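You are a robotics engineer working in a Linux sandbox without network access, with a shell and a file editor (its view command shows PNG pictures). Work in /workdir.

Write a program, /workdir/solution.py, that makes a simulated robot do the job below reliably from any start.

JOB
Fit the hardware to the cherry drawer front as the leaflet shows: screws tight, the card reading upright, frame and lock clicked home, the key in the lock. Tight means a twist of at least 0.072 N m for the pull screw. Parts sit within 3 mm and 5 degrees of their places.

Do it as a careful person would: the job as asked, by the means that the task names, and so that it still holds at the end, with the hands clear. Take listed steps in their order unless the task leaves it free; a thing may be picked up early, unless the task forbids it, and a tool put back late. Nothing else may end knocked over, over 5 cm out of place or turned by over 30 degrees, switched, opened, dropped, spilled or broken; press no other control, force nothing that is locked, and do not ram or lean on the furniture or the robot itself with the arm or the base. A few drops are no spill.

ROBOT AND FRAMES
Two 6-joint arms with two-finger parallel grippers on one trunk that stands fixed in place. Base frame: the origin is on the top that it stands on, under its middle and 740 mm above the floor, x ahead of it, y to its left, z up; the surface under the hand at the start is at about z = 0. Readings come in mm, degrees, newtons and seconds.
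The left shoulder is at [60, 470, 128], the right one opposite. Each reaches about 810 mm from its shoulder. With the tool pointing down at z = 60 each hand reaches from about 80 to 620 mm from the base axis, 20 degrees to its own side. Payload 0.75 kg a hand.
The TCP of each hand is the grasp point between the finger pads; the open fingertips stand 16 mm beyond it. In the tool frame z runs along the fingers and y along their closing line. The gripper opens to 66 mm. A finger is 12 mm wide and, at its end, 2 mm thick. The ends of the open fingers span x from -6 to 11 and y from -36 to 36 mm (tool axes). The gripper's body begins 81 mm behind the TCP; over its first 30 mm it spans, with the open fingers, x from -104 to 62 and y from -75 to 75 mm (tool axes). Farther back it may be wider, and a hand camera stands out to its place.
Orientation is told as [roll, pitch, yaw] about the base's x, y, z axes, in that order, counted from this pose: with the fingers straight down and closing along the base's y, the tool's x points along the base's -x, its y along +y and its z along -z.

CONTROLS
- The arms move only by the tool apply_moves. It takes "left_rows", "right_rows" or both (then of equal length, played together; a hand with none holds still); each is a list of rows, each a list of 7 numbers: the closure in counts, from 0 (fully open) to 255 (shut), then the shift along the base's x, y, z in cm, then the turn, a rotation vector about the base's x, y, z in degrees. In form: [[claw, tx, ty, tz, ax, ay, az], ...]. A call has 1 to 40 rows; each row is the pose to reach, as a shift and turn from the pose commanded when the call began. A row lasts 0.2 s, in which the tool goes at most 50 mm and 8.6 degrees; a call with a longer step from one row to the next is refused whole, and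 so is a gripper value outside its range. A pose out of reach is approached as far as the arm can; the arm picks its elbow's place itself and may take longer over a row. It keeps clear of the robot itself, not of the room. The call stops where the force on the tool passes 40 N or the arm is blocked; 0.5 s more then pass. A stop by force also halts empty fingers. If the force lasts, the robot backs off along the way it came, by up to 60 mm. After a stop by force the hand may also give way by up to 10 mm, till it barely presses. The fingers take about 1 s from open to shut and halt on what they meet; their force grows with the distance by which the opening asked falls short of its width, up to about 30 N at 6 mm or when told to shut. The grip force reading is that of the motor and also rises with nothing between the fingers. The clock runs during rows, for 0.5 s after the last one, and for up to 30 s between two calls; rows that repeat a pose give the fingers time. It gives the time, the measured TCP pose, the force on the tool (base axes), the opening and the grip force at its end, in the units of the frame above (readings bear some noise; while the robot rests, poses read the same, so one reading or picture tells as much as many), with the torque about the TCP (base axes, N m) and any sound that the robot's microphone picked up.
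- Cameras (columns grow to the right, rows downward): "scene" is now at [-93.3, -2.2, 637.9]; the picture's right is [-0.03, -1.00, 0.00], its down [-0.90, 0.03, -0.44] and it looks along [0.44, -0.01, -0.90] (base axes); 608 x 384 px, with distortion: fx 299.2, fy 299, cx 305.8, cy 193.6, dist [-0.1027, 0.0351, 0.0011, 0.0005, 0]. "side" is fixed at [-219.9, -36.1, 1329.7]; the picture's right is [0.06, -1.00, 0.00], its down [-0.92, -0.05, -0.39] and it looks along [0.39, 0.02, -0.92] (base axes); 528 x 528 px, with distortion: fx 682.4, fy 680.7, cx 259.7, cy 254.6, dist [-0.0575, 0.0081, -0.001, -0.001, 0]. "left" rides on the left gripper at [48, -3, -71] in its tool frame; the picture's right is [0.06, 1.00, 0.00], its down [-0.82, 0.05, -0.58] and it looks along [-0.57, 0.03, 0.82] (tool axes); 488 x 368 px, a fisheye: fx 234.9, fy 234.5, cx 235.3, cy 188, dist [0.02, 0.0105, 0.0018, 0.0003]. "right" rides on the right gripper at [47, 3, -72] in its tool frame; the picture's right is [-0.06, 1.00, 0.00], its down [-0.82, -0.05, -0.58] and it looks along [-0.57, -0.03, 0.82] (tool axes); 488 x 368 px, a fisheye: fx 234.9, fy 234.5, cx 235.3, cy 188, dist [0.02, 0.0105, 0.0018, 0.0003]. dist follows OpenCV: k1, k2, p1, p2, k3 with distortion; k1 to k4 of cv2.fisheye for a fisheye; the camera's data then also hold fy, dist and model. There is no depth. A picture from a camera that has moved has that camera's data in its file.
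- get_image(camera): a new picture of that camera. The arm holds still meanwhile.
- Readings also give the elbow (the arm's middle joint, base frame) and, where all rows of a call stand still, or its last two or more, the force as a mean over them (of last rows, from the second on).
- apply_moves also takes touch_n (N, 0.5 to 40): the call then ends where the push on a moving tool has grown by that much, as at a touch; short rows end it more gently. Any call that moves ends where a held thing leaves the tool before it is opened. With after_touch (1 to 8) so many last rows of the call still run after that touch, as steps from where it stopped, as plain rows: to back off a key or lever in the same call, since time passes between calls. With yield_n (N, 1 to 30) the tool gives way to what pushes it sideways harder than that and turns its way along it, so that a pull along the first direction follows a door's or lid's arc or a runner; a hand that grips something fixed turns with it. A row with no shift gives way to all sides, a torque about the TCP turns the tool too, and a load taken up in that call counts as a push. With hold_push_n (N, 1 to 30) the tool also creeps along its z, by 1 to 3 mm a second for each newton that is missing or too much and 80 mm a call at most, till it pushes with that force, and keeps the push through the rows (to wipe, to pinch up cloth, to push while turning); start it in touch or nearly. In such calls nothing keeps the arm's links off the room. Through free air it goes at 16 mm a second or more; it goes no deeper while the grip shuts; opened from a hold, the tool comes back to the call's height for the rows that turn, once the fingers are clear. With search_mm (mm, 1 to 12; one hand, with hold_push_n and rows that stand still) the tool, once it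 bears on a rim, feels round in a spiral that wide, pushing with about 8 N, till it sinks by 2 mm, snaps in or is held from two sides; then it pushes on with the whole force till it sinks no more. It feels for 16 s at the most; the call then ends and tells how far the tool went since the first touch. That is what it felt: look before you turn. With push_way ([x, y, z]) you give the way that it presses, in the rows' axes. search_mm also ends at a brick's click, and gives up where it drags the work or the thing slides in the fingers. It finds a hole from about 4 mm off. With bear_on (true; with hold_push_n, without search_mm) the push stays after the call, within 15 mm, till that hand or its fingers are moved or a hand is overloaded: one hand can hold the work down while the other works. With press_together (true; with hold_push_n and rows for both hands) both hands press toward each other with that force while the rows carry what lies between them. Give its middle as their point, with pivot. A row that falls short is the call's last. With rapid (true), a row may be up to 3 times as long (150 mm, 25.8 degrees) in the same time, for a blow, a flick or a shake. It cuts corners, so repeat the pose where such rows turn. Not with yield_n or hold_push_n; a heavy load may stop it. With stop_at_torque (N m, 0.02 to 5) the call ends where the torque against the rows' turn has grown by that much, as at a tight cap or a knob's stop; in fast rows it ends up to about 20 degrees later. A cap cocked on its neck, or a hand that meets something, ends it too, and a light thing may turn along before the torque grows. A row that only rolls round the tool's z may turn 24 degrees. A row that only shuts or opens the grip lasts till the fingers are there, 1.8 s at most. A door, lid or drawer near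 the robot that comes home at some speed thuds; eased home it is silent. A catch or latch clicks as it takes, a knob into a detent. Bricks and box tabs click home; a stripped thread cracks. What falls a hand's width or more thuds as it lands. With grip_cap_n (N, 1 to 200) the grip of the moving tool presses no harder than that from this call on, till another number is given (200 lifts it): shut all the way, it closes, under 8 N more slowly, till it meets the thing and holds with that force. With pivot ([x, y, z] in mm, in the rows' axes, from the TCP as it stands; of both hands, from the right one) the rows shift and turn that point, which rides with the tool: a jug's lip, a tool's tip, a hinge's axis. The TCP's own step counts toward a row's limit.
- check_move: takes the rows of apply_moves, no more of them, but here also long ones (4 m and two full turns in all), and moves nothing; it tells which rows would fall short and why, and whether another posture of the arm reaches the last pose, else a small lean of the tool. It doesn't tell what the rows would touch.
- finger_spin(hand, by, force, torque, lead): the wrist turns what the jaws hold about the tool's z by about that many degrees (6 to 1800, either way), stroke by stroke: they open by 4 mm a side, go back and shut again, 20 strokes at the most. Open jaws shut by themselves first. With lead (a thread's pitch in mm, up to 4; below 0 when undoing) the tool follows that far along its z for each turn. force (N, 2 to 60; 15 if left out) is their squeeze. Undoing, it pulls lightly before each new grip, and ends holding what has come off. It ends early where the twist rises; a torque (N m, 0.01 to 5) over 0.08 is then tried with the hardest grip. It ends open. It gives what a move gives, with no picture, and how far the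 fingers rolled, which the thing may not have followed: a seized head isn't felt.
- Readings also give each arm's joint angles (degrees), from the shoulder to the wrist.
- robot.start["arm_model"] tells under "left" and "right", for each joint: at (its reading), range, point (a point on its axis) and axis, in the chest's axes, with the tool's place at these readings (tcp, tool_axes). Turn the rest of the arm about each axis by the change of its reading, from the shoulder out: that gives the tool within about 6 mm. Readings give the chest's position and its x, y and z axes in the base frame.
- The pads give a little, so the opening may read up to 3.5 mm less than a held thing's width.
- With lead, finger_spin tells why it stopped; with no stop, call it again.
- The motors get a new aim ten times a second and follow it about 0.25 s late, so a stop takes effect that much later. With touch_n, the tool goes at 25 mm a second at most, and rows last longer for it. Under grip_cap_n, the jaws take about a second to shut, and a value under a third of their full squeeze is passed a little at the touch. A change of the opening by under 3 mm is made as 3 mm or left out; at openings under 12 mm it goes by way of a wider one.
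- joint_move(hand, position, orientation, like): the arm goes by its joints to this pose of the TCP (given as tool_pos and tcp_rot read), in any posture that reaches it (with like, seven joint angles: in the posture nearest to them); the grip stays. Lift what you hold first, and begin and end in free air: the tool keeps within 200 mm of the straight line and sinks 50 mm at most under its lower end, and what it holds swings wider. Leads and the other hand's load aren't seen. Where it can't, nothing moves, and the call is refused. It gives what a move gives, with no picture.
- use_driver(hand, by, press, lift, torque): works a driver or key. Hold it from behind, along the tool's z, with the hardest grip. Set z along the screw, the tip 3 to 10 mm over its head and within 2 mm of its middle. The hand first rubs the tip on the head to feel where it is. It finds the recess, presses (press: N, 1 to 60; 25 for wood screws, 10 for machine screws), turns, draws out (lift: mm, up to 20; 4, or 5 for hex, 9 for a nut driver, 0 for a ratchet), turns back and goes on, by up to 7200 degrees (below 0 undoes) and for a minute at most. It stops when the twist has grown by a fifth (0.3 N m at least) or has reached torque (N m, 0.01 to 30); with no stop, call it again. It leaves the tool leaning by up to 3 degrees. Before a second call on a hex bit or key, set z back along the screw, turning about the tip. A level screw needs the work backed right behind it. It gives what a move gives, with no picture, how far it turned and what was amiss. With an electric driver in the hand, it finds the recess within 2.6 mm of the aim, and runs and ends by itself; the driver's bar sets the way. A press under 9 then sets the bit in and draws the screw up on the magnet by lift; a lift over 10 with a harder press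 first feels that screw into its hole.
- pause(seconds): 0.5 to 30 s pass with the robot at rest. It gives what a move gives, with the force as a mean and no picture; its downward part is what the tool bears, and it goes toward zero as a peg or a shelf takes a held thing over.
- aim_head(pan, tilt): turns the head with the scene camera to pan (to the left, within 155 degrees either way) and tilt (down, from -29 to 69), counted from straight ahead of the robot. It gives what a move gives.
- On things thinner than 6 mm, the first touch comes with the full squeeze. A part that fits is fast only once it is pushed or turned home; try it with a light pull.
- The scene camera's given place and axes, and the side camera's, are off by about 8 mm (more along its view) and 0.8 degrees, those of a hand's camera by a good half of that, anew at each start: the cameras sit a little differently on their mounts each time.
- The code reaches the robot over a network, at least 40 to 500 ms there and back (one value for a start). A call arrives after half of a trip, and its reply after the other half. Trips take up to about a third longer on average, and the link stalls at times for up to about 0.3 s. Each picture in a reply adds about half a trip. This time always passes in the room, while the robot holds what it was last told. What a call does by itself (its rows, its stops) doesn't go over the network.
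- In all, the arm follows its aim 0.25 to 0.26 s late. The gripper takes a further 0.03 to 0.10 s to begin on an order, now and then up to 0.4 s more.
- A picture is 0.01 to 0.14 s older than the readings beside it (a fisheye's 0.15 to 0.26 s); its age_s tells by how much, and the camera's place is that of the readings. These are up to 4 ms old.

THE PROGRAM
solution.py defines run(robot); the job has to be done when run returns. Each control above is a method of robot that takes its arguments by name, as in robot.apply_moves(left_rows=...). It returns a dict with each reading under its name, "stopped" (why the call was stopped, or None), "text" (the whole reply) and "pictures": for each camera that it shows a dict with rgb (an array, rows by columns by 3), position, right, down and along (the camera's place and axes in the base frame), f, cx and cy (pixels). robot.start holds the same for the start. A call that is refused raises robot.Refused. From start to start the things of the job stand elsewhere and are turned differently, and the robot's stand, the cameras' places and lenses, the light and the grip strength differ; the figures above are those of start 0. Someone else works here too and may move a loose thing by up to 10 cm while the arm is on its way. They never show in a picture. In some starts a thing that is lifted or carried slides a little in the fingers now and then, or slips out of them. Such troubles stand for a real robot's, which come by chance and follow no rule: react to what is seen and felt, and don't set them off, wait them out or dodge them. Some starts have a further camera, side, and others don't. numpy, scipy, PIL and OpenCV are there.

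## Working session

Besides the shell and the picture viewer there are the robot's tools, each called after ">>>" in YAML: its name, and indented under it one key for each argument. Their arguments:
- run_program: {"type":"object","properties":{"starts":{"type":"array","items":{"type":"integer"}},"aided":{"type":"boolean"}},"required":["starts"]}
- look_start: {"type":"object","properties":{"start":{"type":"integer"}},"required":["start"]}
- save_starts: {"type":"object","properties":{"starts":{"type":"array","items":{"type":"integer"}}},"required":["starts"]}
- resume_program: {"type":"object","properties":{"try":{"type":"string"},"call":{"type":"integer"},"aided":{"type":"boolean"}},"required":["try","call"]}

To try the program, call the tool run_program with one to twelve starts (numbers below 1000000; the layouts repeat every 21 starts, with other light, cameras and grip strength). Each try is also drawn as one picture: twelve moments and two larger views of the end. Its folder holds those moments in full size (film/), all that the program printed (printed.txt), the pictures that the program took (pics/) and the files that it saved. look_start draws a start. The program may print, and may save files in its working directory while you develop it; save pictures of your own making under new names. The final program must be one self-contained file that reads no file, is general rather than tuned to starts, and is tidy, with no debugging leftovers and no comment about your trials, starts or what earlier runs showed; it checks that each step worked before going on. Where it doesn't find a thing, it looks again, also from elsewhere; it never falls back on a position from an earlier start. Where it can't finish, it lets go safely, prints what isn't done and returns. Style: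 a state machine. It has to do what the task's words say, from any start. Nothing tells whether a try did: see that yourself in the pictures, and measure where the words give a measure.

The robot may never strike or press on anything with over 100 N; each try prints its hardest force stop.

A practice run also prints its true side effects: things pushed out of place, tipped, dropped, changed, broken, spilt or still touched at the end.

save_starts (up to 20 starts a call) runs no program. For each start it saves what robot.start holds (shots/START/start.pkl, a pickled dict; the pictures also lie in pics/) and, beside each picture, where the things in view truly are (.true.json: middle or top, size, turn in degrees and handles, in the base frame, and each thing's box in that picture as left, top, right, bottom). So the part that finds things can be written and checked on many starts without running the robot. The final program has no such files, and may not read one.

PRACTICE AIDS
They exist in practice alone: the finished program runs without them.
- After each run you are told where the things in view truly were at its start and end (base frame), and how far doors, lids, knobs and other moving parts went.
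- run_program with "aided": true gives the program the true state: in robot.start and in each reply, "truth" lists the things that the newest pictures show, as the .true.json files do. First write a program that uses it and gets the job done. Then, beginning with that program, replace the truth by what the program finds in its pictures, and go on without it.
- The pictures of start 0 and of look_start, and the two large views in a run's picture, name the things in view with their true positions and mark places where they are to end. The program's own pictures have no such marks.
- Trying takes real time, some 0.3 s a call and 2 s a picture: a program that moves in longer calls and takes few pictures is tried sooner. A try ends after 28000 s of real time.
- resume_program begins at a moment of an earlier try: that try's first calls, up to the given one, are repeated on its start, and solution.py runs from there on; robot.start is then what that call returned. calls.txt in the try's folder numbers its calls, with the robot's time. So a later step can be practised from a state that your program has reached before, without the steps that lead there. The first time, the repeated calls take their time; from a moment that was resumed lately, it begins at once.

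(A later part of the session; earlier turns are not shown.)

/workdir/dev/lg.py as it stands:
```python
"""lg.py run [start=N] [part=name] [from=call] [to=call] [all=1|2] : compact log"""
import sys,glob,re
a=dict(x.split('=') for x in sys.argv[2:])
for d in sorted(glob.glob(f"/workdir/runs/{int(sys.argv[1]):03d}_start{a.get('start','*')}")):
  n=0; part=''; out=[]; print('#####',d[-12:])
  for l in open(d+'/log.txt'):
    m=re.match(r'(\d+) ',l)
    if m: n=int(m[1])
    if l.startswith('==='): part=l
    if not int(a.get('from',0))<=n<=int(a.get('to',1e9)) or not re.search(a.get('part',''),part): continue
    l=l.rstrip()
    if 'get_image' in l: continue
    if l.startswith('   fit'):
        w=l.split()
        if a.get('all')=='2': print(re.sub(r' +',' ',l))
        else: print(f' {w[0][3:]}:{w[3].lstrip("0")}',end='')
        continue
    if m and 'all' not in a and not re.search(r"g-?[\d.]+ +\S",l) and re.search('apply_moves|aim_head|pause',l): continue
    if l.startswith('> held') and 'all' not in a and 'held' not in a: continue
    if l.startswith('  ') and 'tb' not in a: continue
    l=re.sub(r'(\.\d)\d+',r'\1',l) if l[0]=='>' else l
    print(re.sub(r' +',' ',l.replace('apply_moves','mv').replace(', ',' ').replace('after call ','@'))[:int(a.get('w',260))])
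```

>>> run_program:
  starts: [0,1,2,4,9,15]
  aided: true

```text
start 0: the program ran to its end; ended at 260 s after 186 calls; force stops 0; side effects: hw pull is still touched; picture: runs/053_start0/film.png
truly, at the start (base frame, mm): cherry drawer front middle [232.0, -15.0, 10.0], turned -83.0 degrees; pull backplate middle [387.0, 289.0, 26.0], turned -88.0 degrees; drawer pull middle [503.0, 293.0, 31.0], turned -88.0 degrees; label card middle [183.0, -358.0, 31.0], turned -52.0 degrees; lock ring middle [328.0, 288.0, 26.0], turned -88.0 degrees; drawer key middle [331.0, 228.0, 25.0], turned -88.0 degrees; pull screw middle [234.0, -257.0, 32.0], turned -78.0 degrees; pull screw middle [273.0, -249.0, 32.0], turned -78.0 degrees; card frame middle [448.0, 291.0, 16.0], turned -88.0 degrees; drawer lock middle [326.0, 348.0, 16.0], turned -88.0 degrees; hardware board middle [413.0, 290.0, 14.0], turned -88.0 degrees; electric cross screwdriver middle [382.0, -285.0, 159.0], turned -99.0 degrees; way bar (green end pushed in: it drives in; red: o middle [377.0, -284.0, 108.0], slid to 5.0 (shut -5.0, open 5.0); electric cross screwdriver shaft middle [383.0, -285.0, 55.0], turned to -0.0 degrees (shut 0.0, open 360.0); screw block middle [253.0, -253.0, 15.0], turned -78.0 degrees; cross screwdriver middle [370.0, -367.0, 101.0], turned -99.0 degrees
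truly, at the end (base frame, mm): cherry drawer front middle [254.0, 0.0, 10.0], turned -6.0 degrees; pull backplate middle [251.0, -34.0, 21.0], turned -6.0 degrees; drawer pull middle [251.0, -35.0, 43.0], turned -6.0 degrees; label card middle [183.0, -358.0, 31.0], turned -52.0 degrees; lock ring middle [328.0, 288.0, 26.0], turned -88.0 degrees; drawer key middle [331.0, 228.0, 25.0], turned -88.0 degrees; pull screw middle [234.0, -257.0, 32.0], turned -78.0 degrees; pull screw middle [273.0, -249.0, 32.0], turned -78.0 degrees; card frame middle [448.0, 291.0, 16.0], turned -88.0 degrees; drawer lock middle [326.0, 348.0, 16.0], turned -88.0 degrees; screw block middle [253.0, -253.0, 15.0], turned -78.0 degrees; cross screwdriver middle [370.0, -367.0, 101.0], turned -99.0 degrees; electric cross screwdriver middle [382.0, -285.0, 159.0], turned -99.0 degrees; way bar (green end pushed in: it drives in; red: o middle [377.0, -284.0, 108.0], slid to 5.0 (shut -5.0, open 5.0); electric cross screwdriver shaft middle [383.0, -285.0, 55.0], turned to -0.0 degrees (shut 0.0, open 360.0); card rest middle [183.0, -358.0, 15.0], turned -52.0 degrees
truly, parts that move: way bar (green end pushed in: it drives in; red: o slides from -5 (shut) to 5 (open) mm: 5 at the start, 5 to 5 on the way, 5 at the end; electric cross screwdriver shaft turns from 0 (shut) to 360 (open) degrees: -0 at the start, -0 to -0 on the way, -0 at the end
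TROUBLE insert pull the pull does not go into its hole

start 1: the program ran to its end; ended at 289 s after 179 calls; force stops 0; side effects: none; picture: runs/053_start1/film.png
truly, at the start (base frame, mm): cherry drawer front middle [230.0, -6.0, 10.0], turned -100.0 degrees; pull backplate middle [402.0, 297.0, 26.0], turned -87.0 degrees; drawer pull middle [518.0, 303.0, 31.0], turned -87.0 degrees; label card middle [285.0, -395.0, 31.0], turned -99.0 degrees; lock ring middle [343.0, 295.0, 26.0], turned -87.0 degrees; drawer key middle [347.0, 235.0, 25.0], turned -87.0 degrees; pull screw middle [193.0, -251.0, 32.0], turned -101.0 degrees; pull screw middle [232.0, -259.0, 32.0], turned -101.0 degrees; card frame middle [463.0, 300.0, 16.0], turned -87.0 degrees; drawer lock middle [341.0, 355.0, 16.0], turned -87.0 degrees; hardware board middle [428.0, 298.0, 14.0], turned -87.0 degrees; electric cross screwdriver middle [377.0, -309.0, 159.0], turned -89.0 degrees; screw block middle [213.0, -255.0, 15.0], turned -101.0 degrees; way bar (green end pushed in: it drives in; red: o middle [372.0, -309.0, 108.0], slid to 5.0 (shut -5.0, open 5.0); electric cross screwdriver shaft middle [378.0, -309.0, 55.0], turned to -0.0 degrees (shut 0.0, open 360.0); tool block middle [379.0, -351.0, 35.0], turned -89.0 degrees
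truly, at the end (base frame, mm): cherry drawer front middle [249.0, -1.0, 10.0], turned -6.0 degrees; pull backplate middle [245.0, -34.0, 21.0], turned -6.0 degrees; drawer pull middle [245.0, -34.0, 37.0], turned -6.0 degrees; label card middle [285.0, -395.0, 31.0], turned -99.0 degrees; lock ring middle [343.0, 295.0, 26.0], turned -87.0 degrees; drawer key middle [347.0, 235.0, 25.0], turned -87.0 degrees; pull screw middle [185.0, -28.0, 24.0], turned -172.0 degrees; pull screw middle [305.0, -41.0, 24.0], turned 11.0 degrees; card frame middle [463.0, 300.0, 16.0], turned -87.0 degrees; drawer lock middle [341.0, 355.0, 16.0], turned -87.0 degrees; electric cross screwdriver middle [377.0, -309.0, 159.0], turned -89.0 degrees; way bar (green end pushed in: it drives in; red: o middle [372.0, -309.0, 108.0], slid to 5.0 (shut -5.0, open 5.0); screw block middle [212.0, -257.0, 15.0], turned -101.0 degrees; electric cross screwdriver shaft middle [378.0, -309.0, 55.0], turned to -0.0 degrees (shut 0.0, open 360.0); cross screwdriver middle [380.0, -392.0, 101.0], turned -89.0 degrees; tool block middle [379.0, -351.0, 35.0], turned -89.0 degrees
truly, parts that move: way bar (green end pushed in: it drives in; red: o slides from -5 (shut) to 5 (open) mm: 5 at the start, 5 to 5 on the way, 5 at the end; electric cross screwdriver shaft turns from 0 (shut) to 360 (open) degrees: -0 at the start, -0 to -0 on the way, -0 at the end
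TROUBLE fetch_driver tightening the driver is not where it was

start 2: the program ran to its end; ended at 245 s after 164 calls; force stops 0; side effects: hw pull is still touched; picture: runs/053_start2/film.png
truly, at the start (base frame, mm): cherry drawer front middle [312.0, -54.0, 10.0], turned -99.0 degrees; pull backplate middle [349.0, 267.0, 26.0], turned -97.0 degrees; drawer pull middle [464.0, 254.0, 31.0], turned -97.0 degrees; label card middle [138.0, -329.0, 31.0], turned -53.0 degrees; lock ring middle [290.0, 273.0, 26.0], turned -97.0 degrees; drawer key middle [284.0, 214.0, 25.0], turned -97.0 degrees; pull screw middle [331.0, -298.0, 32.0], turned -106.0 degrees; pull screw middle [370.0, -310.0, 32.0], turned -106.0 degrees; card frame middle [409.0, 260.0, 16.0], turned -97.0 degrees; drawer lock middle [297.0, 333.0, 16.0], turned -97.0 degrees; hardware board middle [374.0, 264.0, 14.0], turned -97.0 degrees; electric cross screwdriver middle [520.0, -276.0, 159.0], turned -116.0 degrees; way bar (green end pushed in: it drives in; red: o middle [516.0, -274.0, 108.0], slid to 5.0 (shut -5.0, open 5.0); screw block middle [350.0, -304.0, 15.0], turned -106.0 degrees; cross screwdriver middle [485.0, -351.0, 101.0], turned -116.0 degrees; electric cross screwdriver shaft middle [521.0, -276.0, 55.0], turned to -0.0 degrees (shut 0.0, open 360.0)
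truly, at the end (base frame, mm): cherry drawer front middle [267.0, -25.0, 10.0], turned 12.0 degrees; pull backplate middle [274.0, -59.0, 21.0], turned 12.0 degrees; drawer pull middle [274.0, -58.0, 40.0], turned 12.0 degrees; label card middle [138.0, -329.0, 31.0], turned -53.0 degrees; lock ring middle [290.0, 273.0, 26.0], turned -97.0 degrees; drawer key middle [284.0, 214.0, 25.0], turned -97.0 degrees; pull screw middle [331.0, -298.0, 32.0], turned -106.0 degrees; pull screw middle [370.0, -310.0, 32.0], turned -106.0 degrees; card frame middle [409.0, 260.0, 16.0], turned -97.0 degrees; drawer lock middle [297.0, 333.0, 16.0], turned -97.0 degrees; screw block middle [350.0, -304.0, 15.0], turned -106.0 degrees; card rest middle [138.0, -329.0, 15.0], turned -53.0 degrees; cross screwdriver middle [485.0, -351.0, 101.0], turned -116.0 degrees; way bar (green end pushed in: it drives in; red: o middle [516.0, -274.0, 108.0], slid to 5.0 (shut -5.0, open 5.0); electric cross screwdriver shaft middle [521.0, -276.0, 55.0], turned to -0.0 degrees (shut 0.0, open 360.0); hardware board middle [374.0, 264.0, 14.0], turned -97.0 degrees
truly, parts that move: way bar (green end pushed in: it drives in; red: o slides from -5 (shut) to 5 (open) mm: 5 at the start, 5 to 5 on the way, 5 at the end; electric cross screwdriver shaft turns from 0 (shut) to 360 (open) degrees: -0 at the start, -0 to -0 on the way, -0 at the end
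TROUBLE insert pull the pull does not go into its hole

start 4: the program ran to its end; ended at 382 s after 201 calls; force stops 0; side effects: none; picture: runs/053_start4/film.png
truly, at the start (base frame, mm): cherry drawer front middle [262.0, -42.0, 10.0], turned -92.0 degrees; pull backplate middle [297.0, 278.0, 26.0], turned -58.0 degrees; drawer pull middle [396.0, 339.0, 31.0], turned -58.0 degrees; label card middle [188.0, -380.0, 31.0], turned -74.0 degrees; lock ring middle [247.0, 247.0, 26.0], turned -58.0 degrees; drawer key middle [279.0, 197.0, 25.0], turned -58.0 degrees; pull screw middle [245.0, -263.0, 32.0], turned -99.0 degrees; pull screw middle [284.0, -270.0, 32.0], turned -99.0 degrees; card frame middle [349.0, 310.0, 16.0], turned -58.0 degrees; drawer lock middle [215.0, 298.0, 16.0], turned -58.0 degrees; hardware board middle [319.0, 292.0, 14.0], turned -58.0 degrees; electric cross screwdriver middle [497.0, -235.0, 159.0], turned -123.0 degrees; way bar (green end pushed in: it drives in; red: o middle [493.0, -233.0, 108.0], slid to 5.0 (shut -5.0, open 5.0); electric cross screwdriver shaft middle [497.0, -235.0, 55.0], turned to -0.0 degrees (shut 0.0, open 360.0); cross screwdriver middle [452.0, -305.0, 101.0], turned -123.0 degrees; screw block middle [264.0, -266.0, 15.0], turned -99.0 degrees
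truly, at the end (base frame, mm): cherry drawer front middle [263.0, -10.0, 10.0], turned -2.0 degrees; pull backplate middle [261.0, -43.0, 21.0], turned -3.0 degrees; drawer pull middle [262.0, -44.0, 37.0], turned -3.0 degrees; label card middle [188.0, -380.0, 31.0], turned -74.0 degrees; lock ring middle [247.0, 247.0, 26.0], turned -58.0 degrees; drawer key middle [279.0, 197.0, 25.0], turned -58.0 degrees; pull screw middle [202.0, -41.0, 24.0], turned -161.0 degrees; pull screw middle [322.0, -46.0, 24.0], turned 27.0 degrees; card frame middle [349.0, 310.0, 16.0], turned -58.0 degrees; drawer lock middle [215.0, 298.0, 16.0], turned -58.0 degrees; electric cross screwdriver middle [497.0, -235.0, 159.0], turned -123.0 degrees; way bar (green end pushed in: it drives in; red: o middle [493.0, -233.0, 108.0], slid to 5.0 (shut -5.0, open 5.0); cross screwdriver middle [452.0, -305.0, 101.0], turned -123.0 degrees; screw block middle [263.0, -268.0, 15.0], turned -99.0 degrees; tool block middle [475.0, -271.0, 35.0], turned -123.0 degrees; hardware board middle [319.0, 292.0, 14.0], turned -58.0 degrees
truly, parts that move: way bar (green end pushed in: it drives in; red: o slides from -5 (shut) to 5 (open) mm: 5 at the start, 5 to 5 on the way, 5 at the end; electric cross screwdriver shaft turns from 0 (shut) to 360 (open) degrees: -0 at the start, -0 to -0 on the way, -0 at the end
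TROUBLE fetch_driver tightening the driver is not where it was

start 9: the program ran to its end; ended at 257 s after 166 calls; force stops 0; side effects: hw pull is still touched; picture: runs/053_start9/film.png
truly, at the start (base frame, mm): cherry drawer front middle [319.0, 46.0, 10.0], turned -87.0 degrees; pull backplate middle [402.0, 339.0, 26.0], turned -87.0 degrees; drawer pull middle [517.0, 346.0, 31.0], turned -87.0 degrees; label card middle [283.0, -262.0, 31.0], turned -115.0 degrees; lock ring middle [343.0, 335.0, 26.0], turned -87.0 degrees; drawer key middle [347.0, 276.0, 25.0], turned -87.0 degrees; pull screw middle [125.0, -170.0, 32.0], turned -113.0 degrees; pull screw middle [161.0, -186.0, 32.0], turned -113.0 degrees; card frame middle [463.0, 342.0, 16.0], turned -87.0 degrees; drawer lock middle [339.0, 395.0, 16.0], turned -87.0 degrees; electric cross screwdriver middle [395.0, -218.0, 159.0], turned -80.0 degrees; way bar (green end pushed in: it drives in; red: o middle [391.0, -219.0, 108.0], slid to 5.0 (shut -5.0, open 5.0); electric cross screwdriver shaft middle [396.0, -217.0, 55.0], turned to -0.0 degrees (shut 0.0, open 360.0); screw block middle [143.0, -178.0, 15.0], turned -113.0 degrees; card rest middle [283.0, -262.0, 15.0], turned -115.0 degrees; cross screwdriver middle [411.0, -300.0, 101.0], turned -80.0 degrees
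truly, at the end (base frame, mm): cherry drawer front middle [270.0, 6.0, 10.0], turned -1.0 degrees; pull backplate middle [269.0, -27.0, 21.0], turned -1.0 degrees; drawer pull middle [269.0, -28.0, 42.0], turned -1.0 degrees; label card middle [283.0, -262.0, 31.0], turned -115.0 degrees; lock ring middle [343.0, 335.0, 26.0], turned -87.0 degrees; drawer key middle [347.0, 276.0, 25.0], turned -87.0 degrees; pull screw middle [125.0, -170.0, 32.0], turned -113.0 degrees; pull screw middle [161.0, -186.0, 32.0], turned -113.0 degrees; card frame middle [463.0, 342.0, 16.0], turned -87.0 degrees; drawer lock middle [339.0, 395.0, 16.0], turned -87.0 degrees; screw block middle [143.0, -178.0, 15.0], turned -113.0 degrees; electric cross screwdriver shaft middle [396.0, -217.0, 55.0], turned to -0.0 degrees (shut 0.0, open 360.0); way bar (green end pushed in: it drives in; red: o middle [391.0, -219.0, 108.0], slid to 5.0 (shut -5.0, open 5.0); card rest middle [283.0, -262.0, 15.0], turned -115.0 degrees; electric cross screwdriver middle [395.0, -218.0, 159.0], turned -80.0 degrees; tool block middle [403.0, -259.0, 35.0], turned -80.0 degrees
truly, parts that move: way bar (green end pushed in: it drives in; red: o slides from -5 (shut) to 5 (open) mm: 5 at the start, 5 to 5 on the way, 5 at the end; electric cross screwdriver shaft turns from 0 (shut) to 360 (open) degrees: -0 at the start, -0 to -0 on the way, -0 at the end
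TROUBLE insert pull the pull does not go into its hole

start 15: the program ran to its end; ended at 386 s after 237 calls; force stops 0; side effects: hw drivers power is still touched; picture: runs/053_start15/film.png
truly, at the start (base frame, mm): cherry drawer front middle [318.0, -34.0, 10.0], turned -101.0 degrees; pull backplate middle [287.0, 280.0, 26.0], turned -82.0 degrees; drawer pull middle [402.0, 296.0, 31.0], turned -82.0 degrees; label card middle [176.0, -376.0, 31.0], turned -67.0 degrees; lock ring middle [229.0, 272.0, 26.0], turned -82.0 degrees; drawer key middle [238.0, 213.0, 25.0], turned -82.0 degrees; pull screw middle [235.0, -265.0, 32.0], turned -101.0 degrees; pull screw middle [274.0, -273.0, 32.0], turned -101.0 degrees; card frame middle [348.0, 289.0, 16.0], turned -82.0 degrees; drawer lock middle [221.0, 332.0, 16.0], turned -82.0 degrees; hardware board middle [313.0, 284.0, 14.0], turned -82.0 degrees; electric cross screwdriver middle [430.0, -343.0, 159.0], turned -107.0 degrees; screw block middle [255.0, -269.0, 15.0], turned -101.0 degrees; way bar (green end pushed in: it drives in; red: o middle [425.0, -341.0, 108.0], slid to 5.0 (shut -5.0, open 5.0); drawer front leaflet middle [661.0, -48.0, 133.0], turned -105.0 degrees; electric cross screwdriver shaft middle [431.0, -342.0, 55.0], turned to -0.0 degrees (shut 0.0, open 360.0)
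truly, at the end (base frame, mm): cherry drawer front middle [275.0, -6.0, 10.0], turned 0.0 degrees; pull backplate middle [275.0, -39.0, 21.0], turned 0.0 degrees; drawer pull middle [275.0, -39.0, 37.0], turned 0.0 degrees; label card middle [176.0, -376.0, 31.0], turned -67.0 degrees; lock ring middle [229.0, 272.0, 26.0], turned -82.0 degrees; drawer key middle [238.0, 213.0, 25.0], turned -82.0 degrees; pull screw middle [215.0, -39.0, 24.0], turned -151.0 degrees; pull screw middle [335.0, -40.0, 24.0], turned 29.0 degrees; card frame middle [348.0, 289.0, 16.0], turned -82.0 degrees; drawer lock middle [221.0, 332.0, 16.0], turned -82.0 degrees; electric cross screwdriver middle [211.0, -40.0, 195.0], turned 1.0 degrees; way bar (green end pushed in: it drives in; red: o middle [207.0, -45.0, 145.0], slid to 5.0 (shut -5.0, open 5.0); electric cross screwdriver shaft middle [203.0, -40.0, 92.0], turned to -0.2 degrees (shut 0.0, open 360.0); screw block middle [254.0, -270.0, 15.0], turned -102.0 degrees; hardware board middle [313.0, 284.0, 14.0], turned -82.0 degrees; card rest middle [176.0, -376.0, 15.0], turned -67.0 degrees
truly, parts that move: way bar (green end pushed in: it drives in; red: o slides from -5 (shut) to 5 (open) mm: 5 at the start, 5 to 5 on the way, 5 at the end; electric cross screwdriver shaft turns from 0 (shut) to 360 (open) degrees: -0 at the start, -0.2 to -0 on the way, -0.2 at the end
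EXC TypeError("can't multiply sequence by non-int of type 'numpy.bool'")
```

```bash
cd /workdir; python3 dev/lg.py 53 start=2 part='insert pull' held=1 w=110 | head -40; python3 dev/lg.py 53 start=1 part='tighten' all=2 w=170;  python3 dev/lg.py 53 start=4 part='tighten' all=2 w=170; python3 dev/lg.py 53 start=15 part='tighten' all=2 w=170
```

```text
##### s/053_start2
=== insert pull @86 t=157.4
 41:.70> held [-0.3 -0.6 0.0] [ 0.6 0.5 -0.1 ]
 42:1.00> off [ 0.1 0.1 8.3 1. -0.1 -0.2]
 43:.76> held [-0.6 -0.7 0.0] [ 0.9 0.8 -0.0]
 44:1.00> off [ 0.3 -0.0 5.8 1.1 0.1 -0.2]
 45:.75> held [-0.6 -0.6 0.0] [ 0.8 0.8 -0.1 ]
 46:1.00> off [ 0.3 -0.1 5.7 0.9 0.1 -0.2]
 47:.73> held [0.1 0.1 0.0] [0.5 0.3 0.1]
 48:1.00> off [ 0.5 -1.1 14.3 1.1 0.3 -0.1]
 49:.74> held [0.1 0.2 0.0] [0.5 0.3 0.2]
 50:1.00> off [ 0.4 0.1 8.2 1.6 0.4 -0.0]
 51:.74> held [0.0 0.1 0.0] [0.3 0.4 0.1]
 52:1.00> off [ 0.3 0.3 6.1 0.1 0.3 -0.1 ]
 53:.74> held [0.0 0.2 0.0] [0.5 0.4 0.2 ]
 54:1.00> off [ 0.0 0.2 7.9 0.3 0.3 -0.0]
 55:.74> held [0.0 0.1 0.0] [0.5 0.4 0.1]
 56:1.00> off [-0.1 0.0 8.3 0.2 0.3 -0.1]
 57:.76> held [-0. 0.1 0.0] [0.4 0.5 0.1 ]
 58:1.00> off [-0.0 0.0 6.1 -0.0 0.3 -0.1]
 59:.74> held [-0.0 0.2 0.0] [0.5 0.5 0.1]
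 60:1.00> off [-0.0 0.1 6.3 -0.4 0.3 -0.1]
 61:.74> held [-0.1 0.1 0.0] [0.2 0.5 0.1]
 62:1.00> off [-0.2 0.9 11.3 0.0 0.8 -0.0]
 63:.75> held [-0.1 0.1 0.0] [0.3 0.5 0.1]
 64:1.00> off [-0.1 0.5 8.8 0.1 0.8 -0.0]
 65:.74> held [-0.1 0.1 0.0] [0.2 0.5 0.1]
 66:1.00> off [-0.1 0.2 8.3 -0.1 0.8 -0.0]
 67:.76> held [-0.1 0.3 -0.0] [0.5 0.7 0.1]
 68:1.00> off [ 0.0 0.3 5.8 -0.1 1.0 0.0]
 69:.79> held [-0.2 0.8 -0.0] [-0.1 0.8 0.1]
 70:1.00> off [-0.0 0.0 5.5 -1.0 1.0 -0.0]
 71:.69> held [ 0.2 0. -0.0] [-0.1 0.0 0.0]
 72:1.00> off [-0.0 -0. 12.2 -1.0 1.1 -0.0]
 73:.74> held [ 0.3 -0.2 -0.0] [-0.4 -0.1 -0.0]
 74:1.00> off [ 0.1 0.2 7.3 -1.3 0.9 -0.0]
 75:.68> held [ 0.3 -0.2 -0.0] [-0.5 0.1 -0.0]
 76:1.00> off [ 0.5 0.2 10.1 0.1 0.3 -0.0]
 77:.69> held [ 0.2 -0.5 -0.0] [ 0.3 0. -0.0]
 78:1.00> off [ 0.1 -0.2 7.3 0.8 0.0 0.0]
##### s/053_start1
=== fetch_driver tightening @174 t=283.3
175 285.8 mv [] r [299.2 -70.3 273.5] [3.7 -10.4 175.9] F[13.3 18.9 9.3] w65.9 g0.0 ['right hand out of reach approached as far as the arm can: row 8 (row 8: joint 5 at i
176 287.9 mv [] r [302.8 -80.8 273.9] [3.8 -10.8 167.6] F[6.0 7.6 3.2] w65.9 g0.1
 fit124 locate match 0.25 d [-0.02 1.03 -0.04] [-0.03 0.06 1.09] at [ 354.28 -275.76 -0.04] yaw -95.91 tilt [ 0.02 -0.06]
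> TROUBLE fetch_driver tightening the driver is not where it was
 fit125 _st match 0.84 d [-4.71 -6.57 -0.85] [ 0.12 -0.55 0.31] at [240.32 -19.18 0.6 ] yaw -4.00 tilt [0.93 1.82]
> truth []
real 398 s
##### s/053_start4
=== fetch_driver tightening @196 t=373.3
197 375.6 mv [] r [316.4 -65.6 238.4] [3.4 -16.1 -178.1] F[-16.6 -20.5 -11.3] w65.9 g0.1 ['right hand out of reach approached as far as the arm can: row 6 (row 6: joint 5
198 379.7 mv [] r [347.6 -107.8 220.7] [5.5 -19.7 137.8] F[9.8 9.1 3.8] w65.9 g0.1
 fit131 locate match 0.00 d [ 0. -0. 0.] [0. 0. 0.] at [ 495.34 -180.89 0. ] yaw -131.00 tilt [0. 0.]
> TROUBLE fetch_driver tightening the driver is not where it was
 fit132 _st match 0.58 d [0.89 2.2 4.68] [ 0.48 -0.58 1.86] at [255.31 -19.29 12.59] yaw 3.41 tilt [ 3.19 -0.72]
> truth []
real 485 s
##### /053_start15
=== fetch_driver tightening @218 t=345.6
219 354.4 mv [] r [433.1 -322.4 289.3] [-0.2 -1.7 3.6] F[-10.1 -4.4 -7.6] w65.8 g0.1
220 357.3 mv [] r [445.2 -361.1 290.0] [-0.1 0.1 -21.2] F[5.1 0.9 4.9] w65.8 g0.1
 fit148 locate match 0.75 d [ 1.41 -10.46 1.13] [-2.97 -0.32 8.94] at [ 418.41 -336.08 1.13] yaw -108.06 tilt [ 2.86 -0.84]
222 360.1 mv [] r [432.4 -339.7 255.6] [-0.2 3.2 -18.2] F[11.9 3.0 7.6] w65.8 g0.0
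 fit149 fetch_driver match 0.81 d [-0.19 -0.11 -1.5 ] [-0.16 0.17 -0.41] at [ 418.84 -338.15 5.58] yaw -110.48 tilt [ 2.95 -1.05]
224 362.9 mv [] r [430.4 -342.2 205.5] [-0.2 3.7 -20.7] F[9.4 3.2 1.5] w65.8 g0.0
225 364.9 mv [] r [430.8 -342.1 211.3] [-0.2 3.6 -20.6] F[1.9 0.3 1.1] w65.8 g0.1
226 366.8 mv [] r [430.8 -342.0 211.3] [-0.1 3.6 -20.6] F[2.8 0.3 2.1] w65.8 g0.0
227 368.7 mv [] r [430.8 -342.0 210.0] [-0.1 3.5 -20.6] F[3.2 1.5 1.6] w65.8 g0.0
 fit150 fetch_driver match 0.75 d [-0.33 -0.59 1.19] [ 0.04 0.21 -1.81] at [ 420.58 -340.59 6.64] yaw -112.28 tilt [ 2.84 -1.23]
229 371.3 mv [] r [429.5 -345.1 168.7] [-0.2 2.9 -22.4] F[5.2 0.8 1.9] w65.8 g0.1
230 373.0 mv [] r [429.0 -343.2 168.9] [-0.2 2.9 -22.4] F[0.8 1.1 -1.6] w65.8 g0.0
231 374.4 mv [('grip_cap_n' 200)] r [428.1 -343.1 169.1] [-0.3 3.1 -22.5] F[0.4 0.5 -0.2] w42.6 g32.6
 fit151 feel_driver match 0.15 d [-1. 0.1 0. ] [ 0.01 0.16 -0.11] at [ 421.04 -339.7 6.64] yaw -112.40 tilt [ 2.77 -1.37]
> driver [ -0.9 1.2 162.6]
 fit152 locate match 0.85 d [ 0.19 1.36 -4.53] [ 0.01 0.02 -2.35] at [ 425.54 -332.31 -3.71] yaw -110.41 tilt [ 2.85 -0.85]
233 377.2 mv [] r [431.3 -345.6 250.9] [-0.1 3.1 -22.3] F[-4.1 -1.2 -6.2] w42.6 g32.5
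=== aim_bit tightening @233 t=377.2
234 383.0 mv [] r [223.2 -45.5 254.3] [3.7 -2.9 86.2] F[0.9 1.4 -1.9] w42.6 g32.7
 fit153 feel_driver match 0.29 d [-0.42 0.14 0.2 ] [0.06 0.08 1.26] at [211.65 -35.4 92.57] yaw -2.44 tilt [ 4.07 -3.24]
> driver [ -1.1 1.7 162.4]
 fit154 locate match 0.93 d [ 3.05 2.18 -11.86] [-0.22 0.19 -0.35] at [254.66 -0.68 4.87] yaw -1.99 tilt [ 4.31 -2.94]
236 385.4 mv [] r [208.4 -44.7 211.3] [4.2 -2.1 86.8] F[-3.9 -10.1 -12.2] w42.6 g32.6
 fit155 feel_driver match 0.21 d [-1.46 0.1 -0.09] [-0.32 0.47 0.38] at [194.15 -36.88 49.37] yaw -2.69 tilt [ 5.06 -2.07]
> driver [ -1.0 2.7 162.7]
EXC Traceback (most recent call last):
TypeError: can't multiply sequence by non-int of type 'numpy.bool'
```

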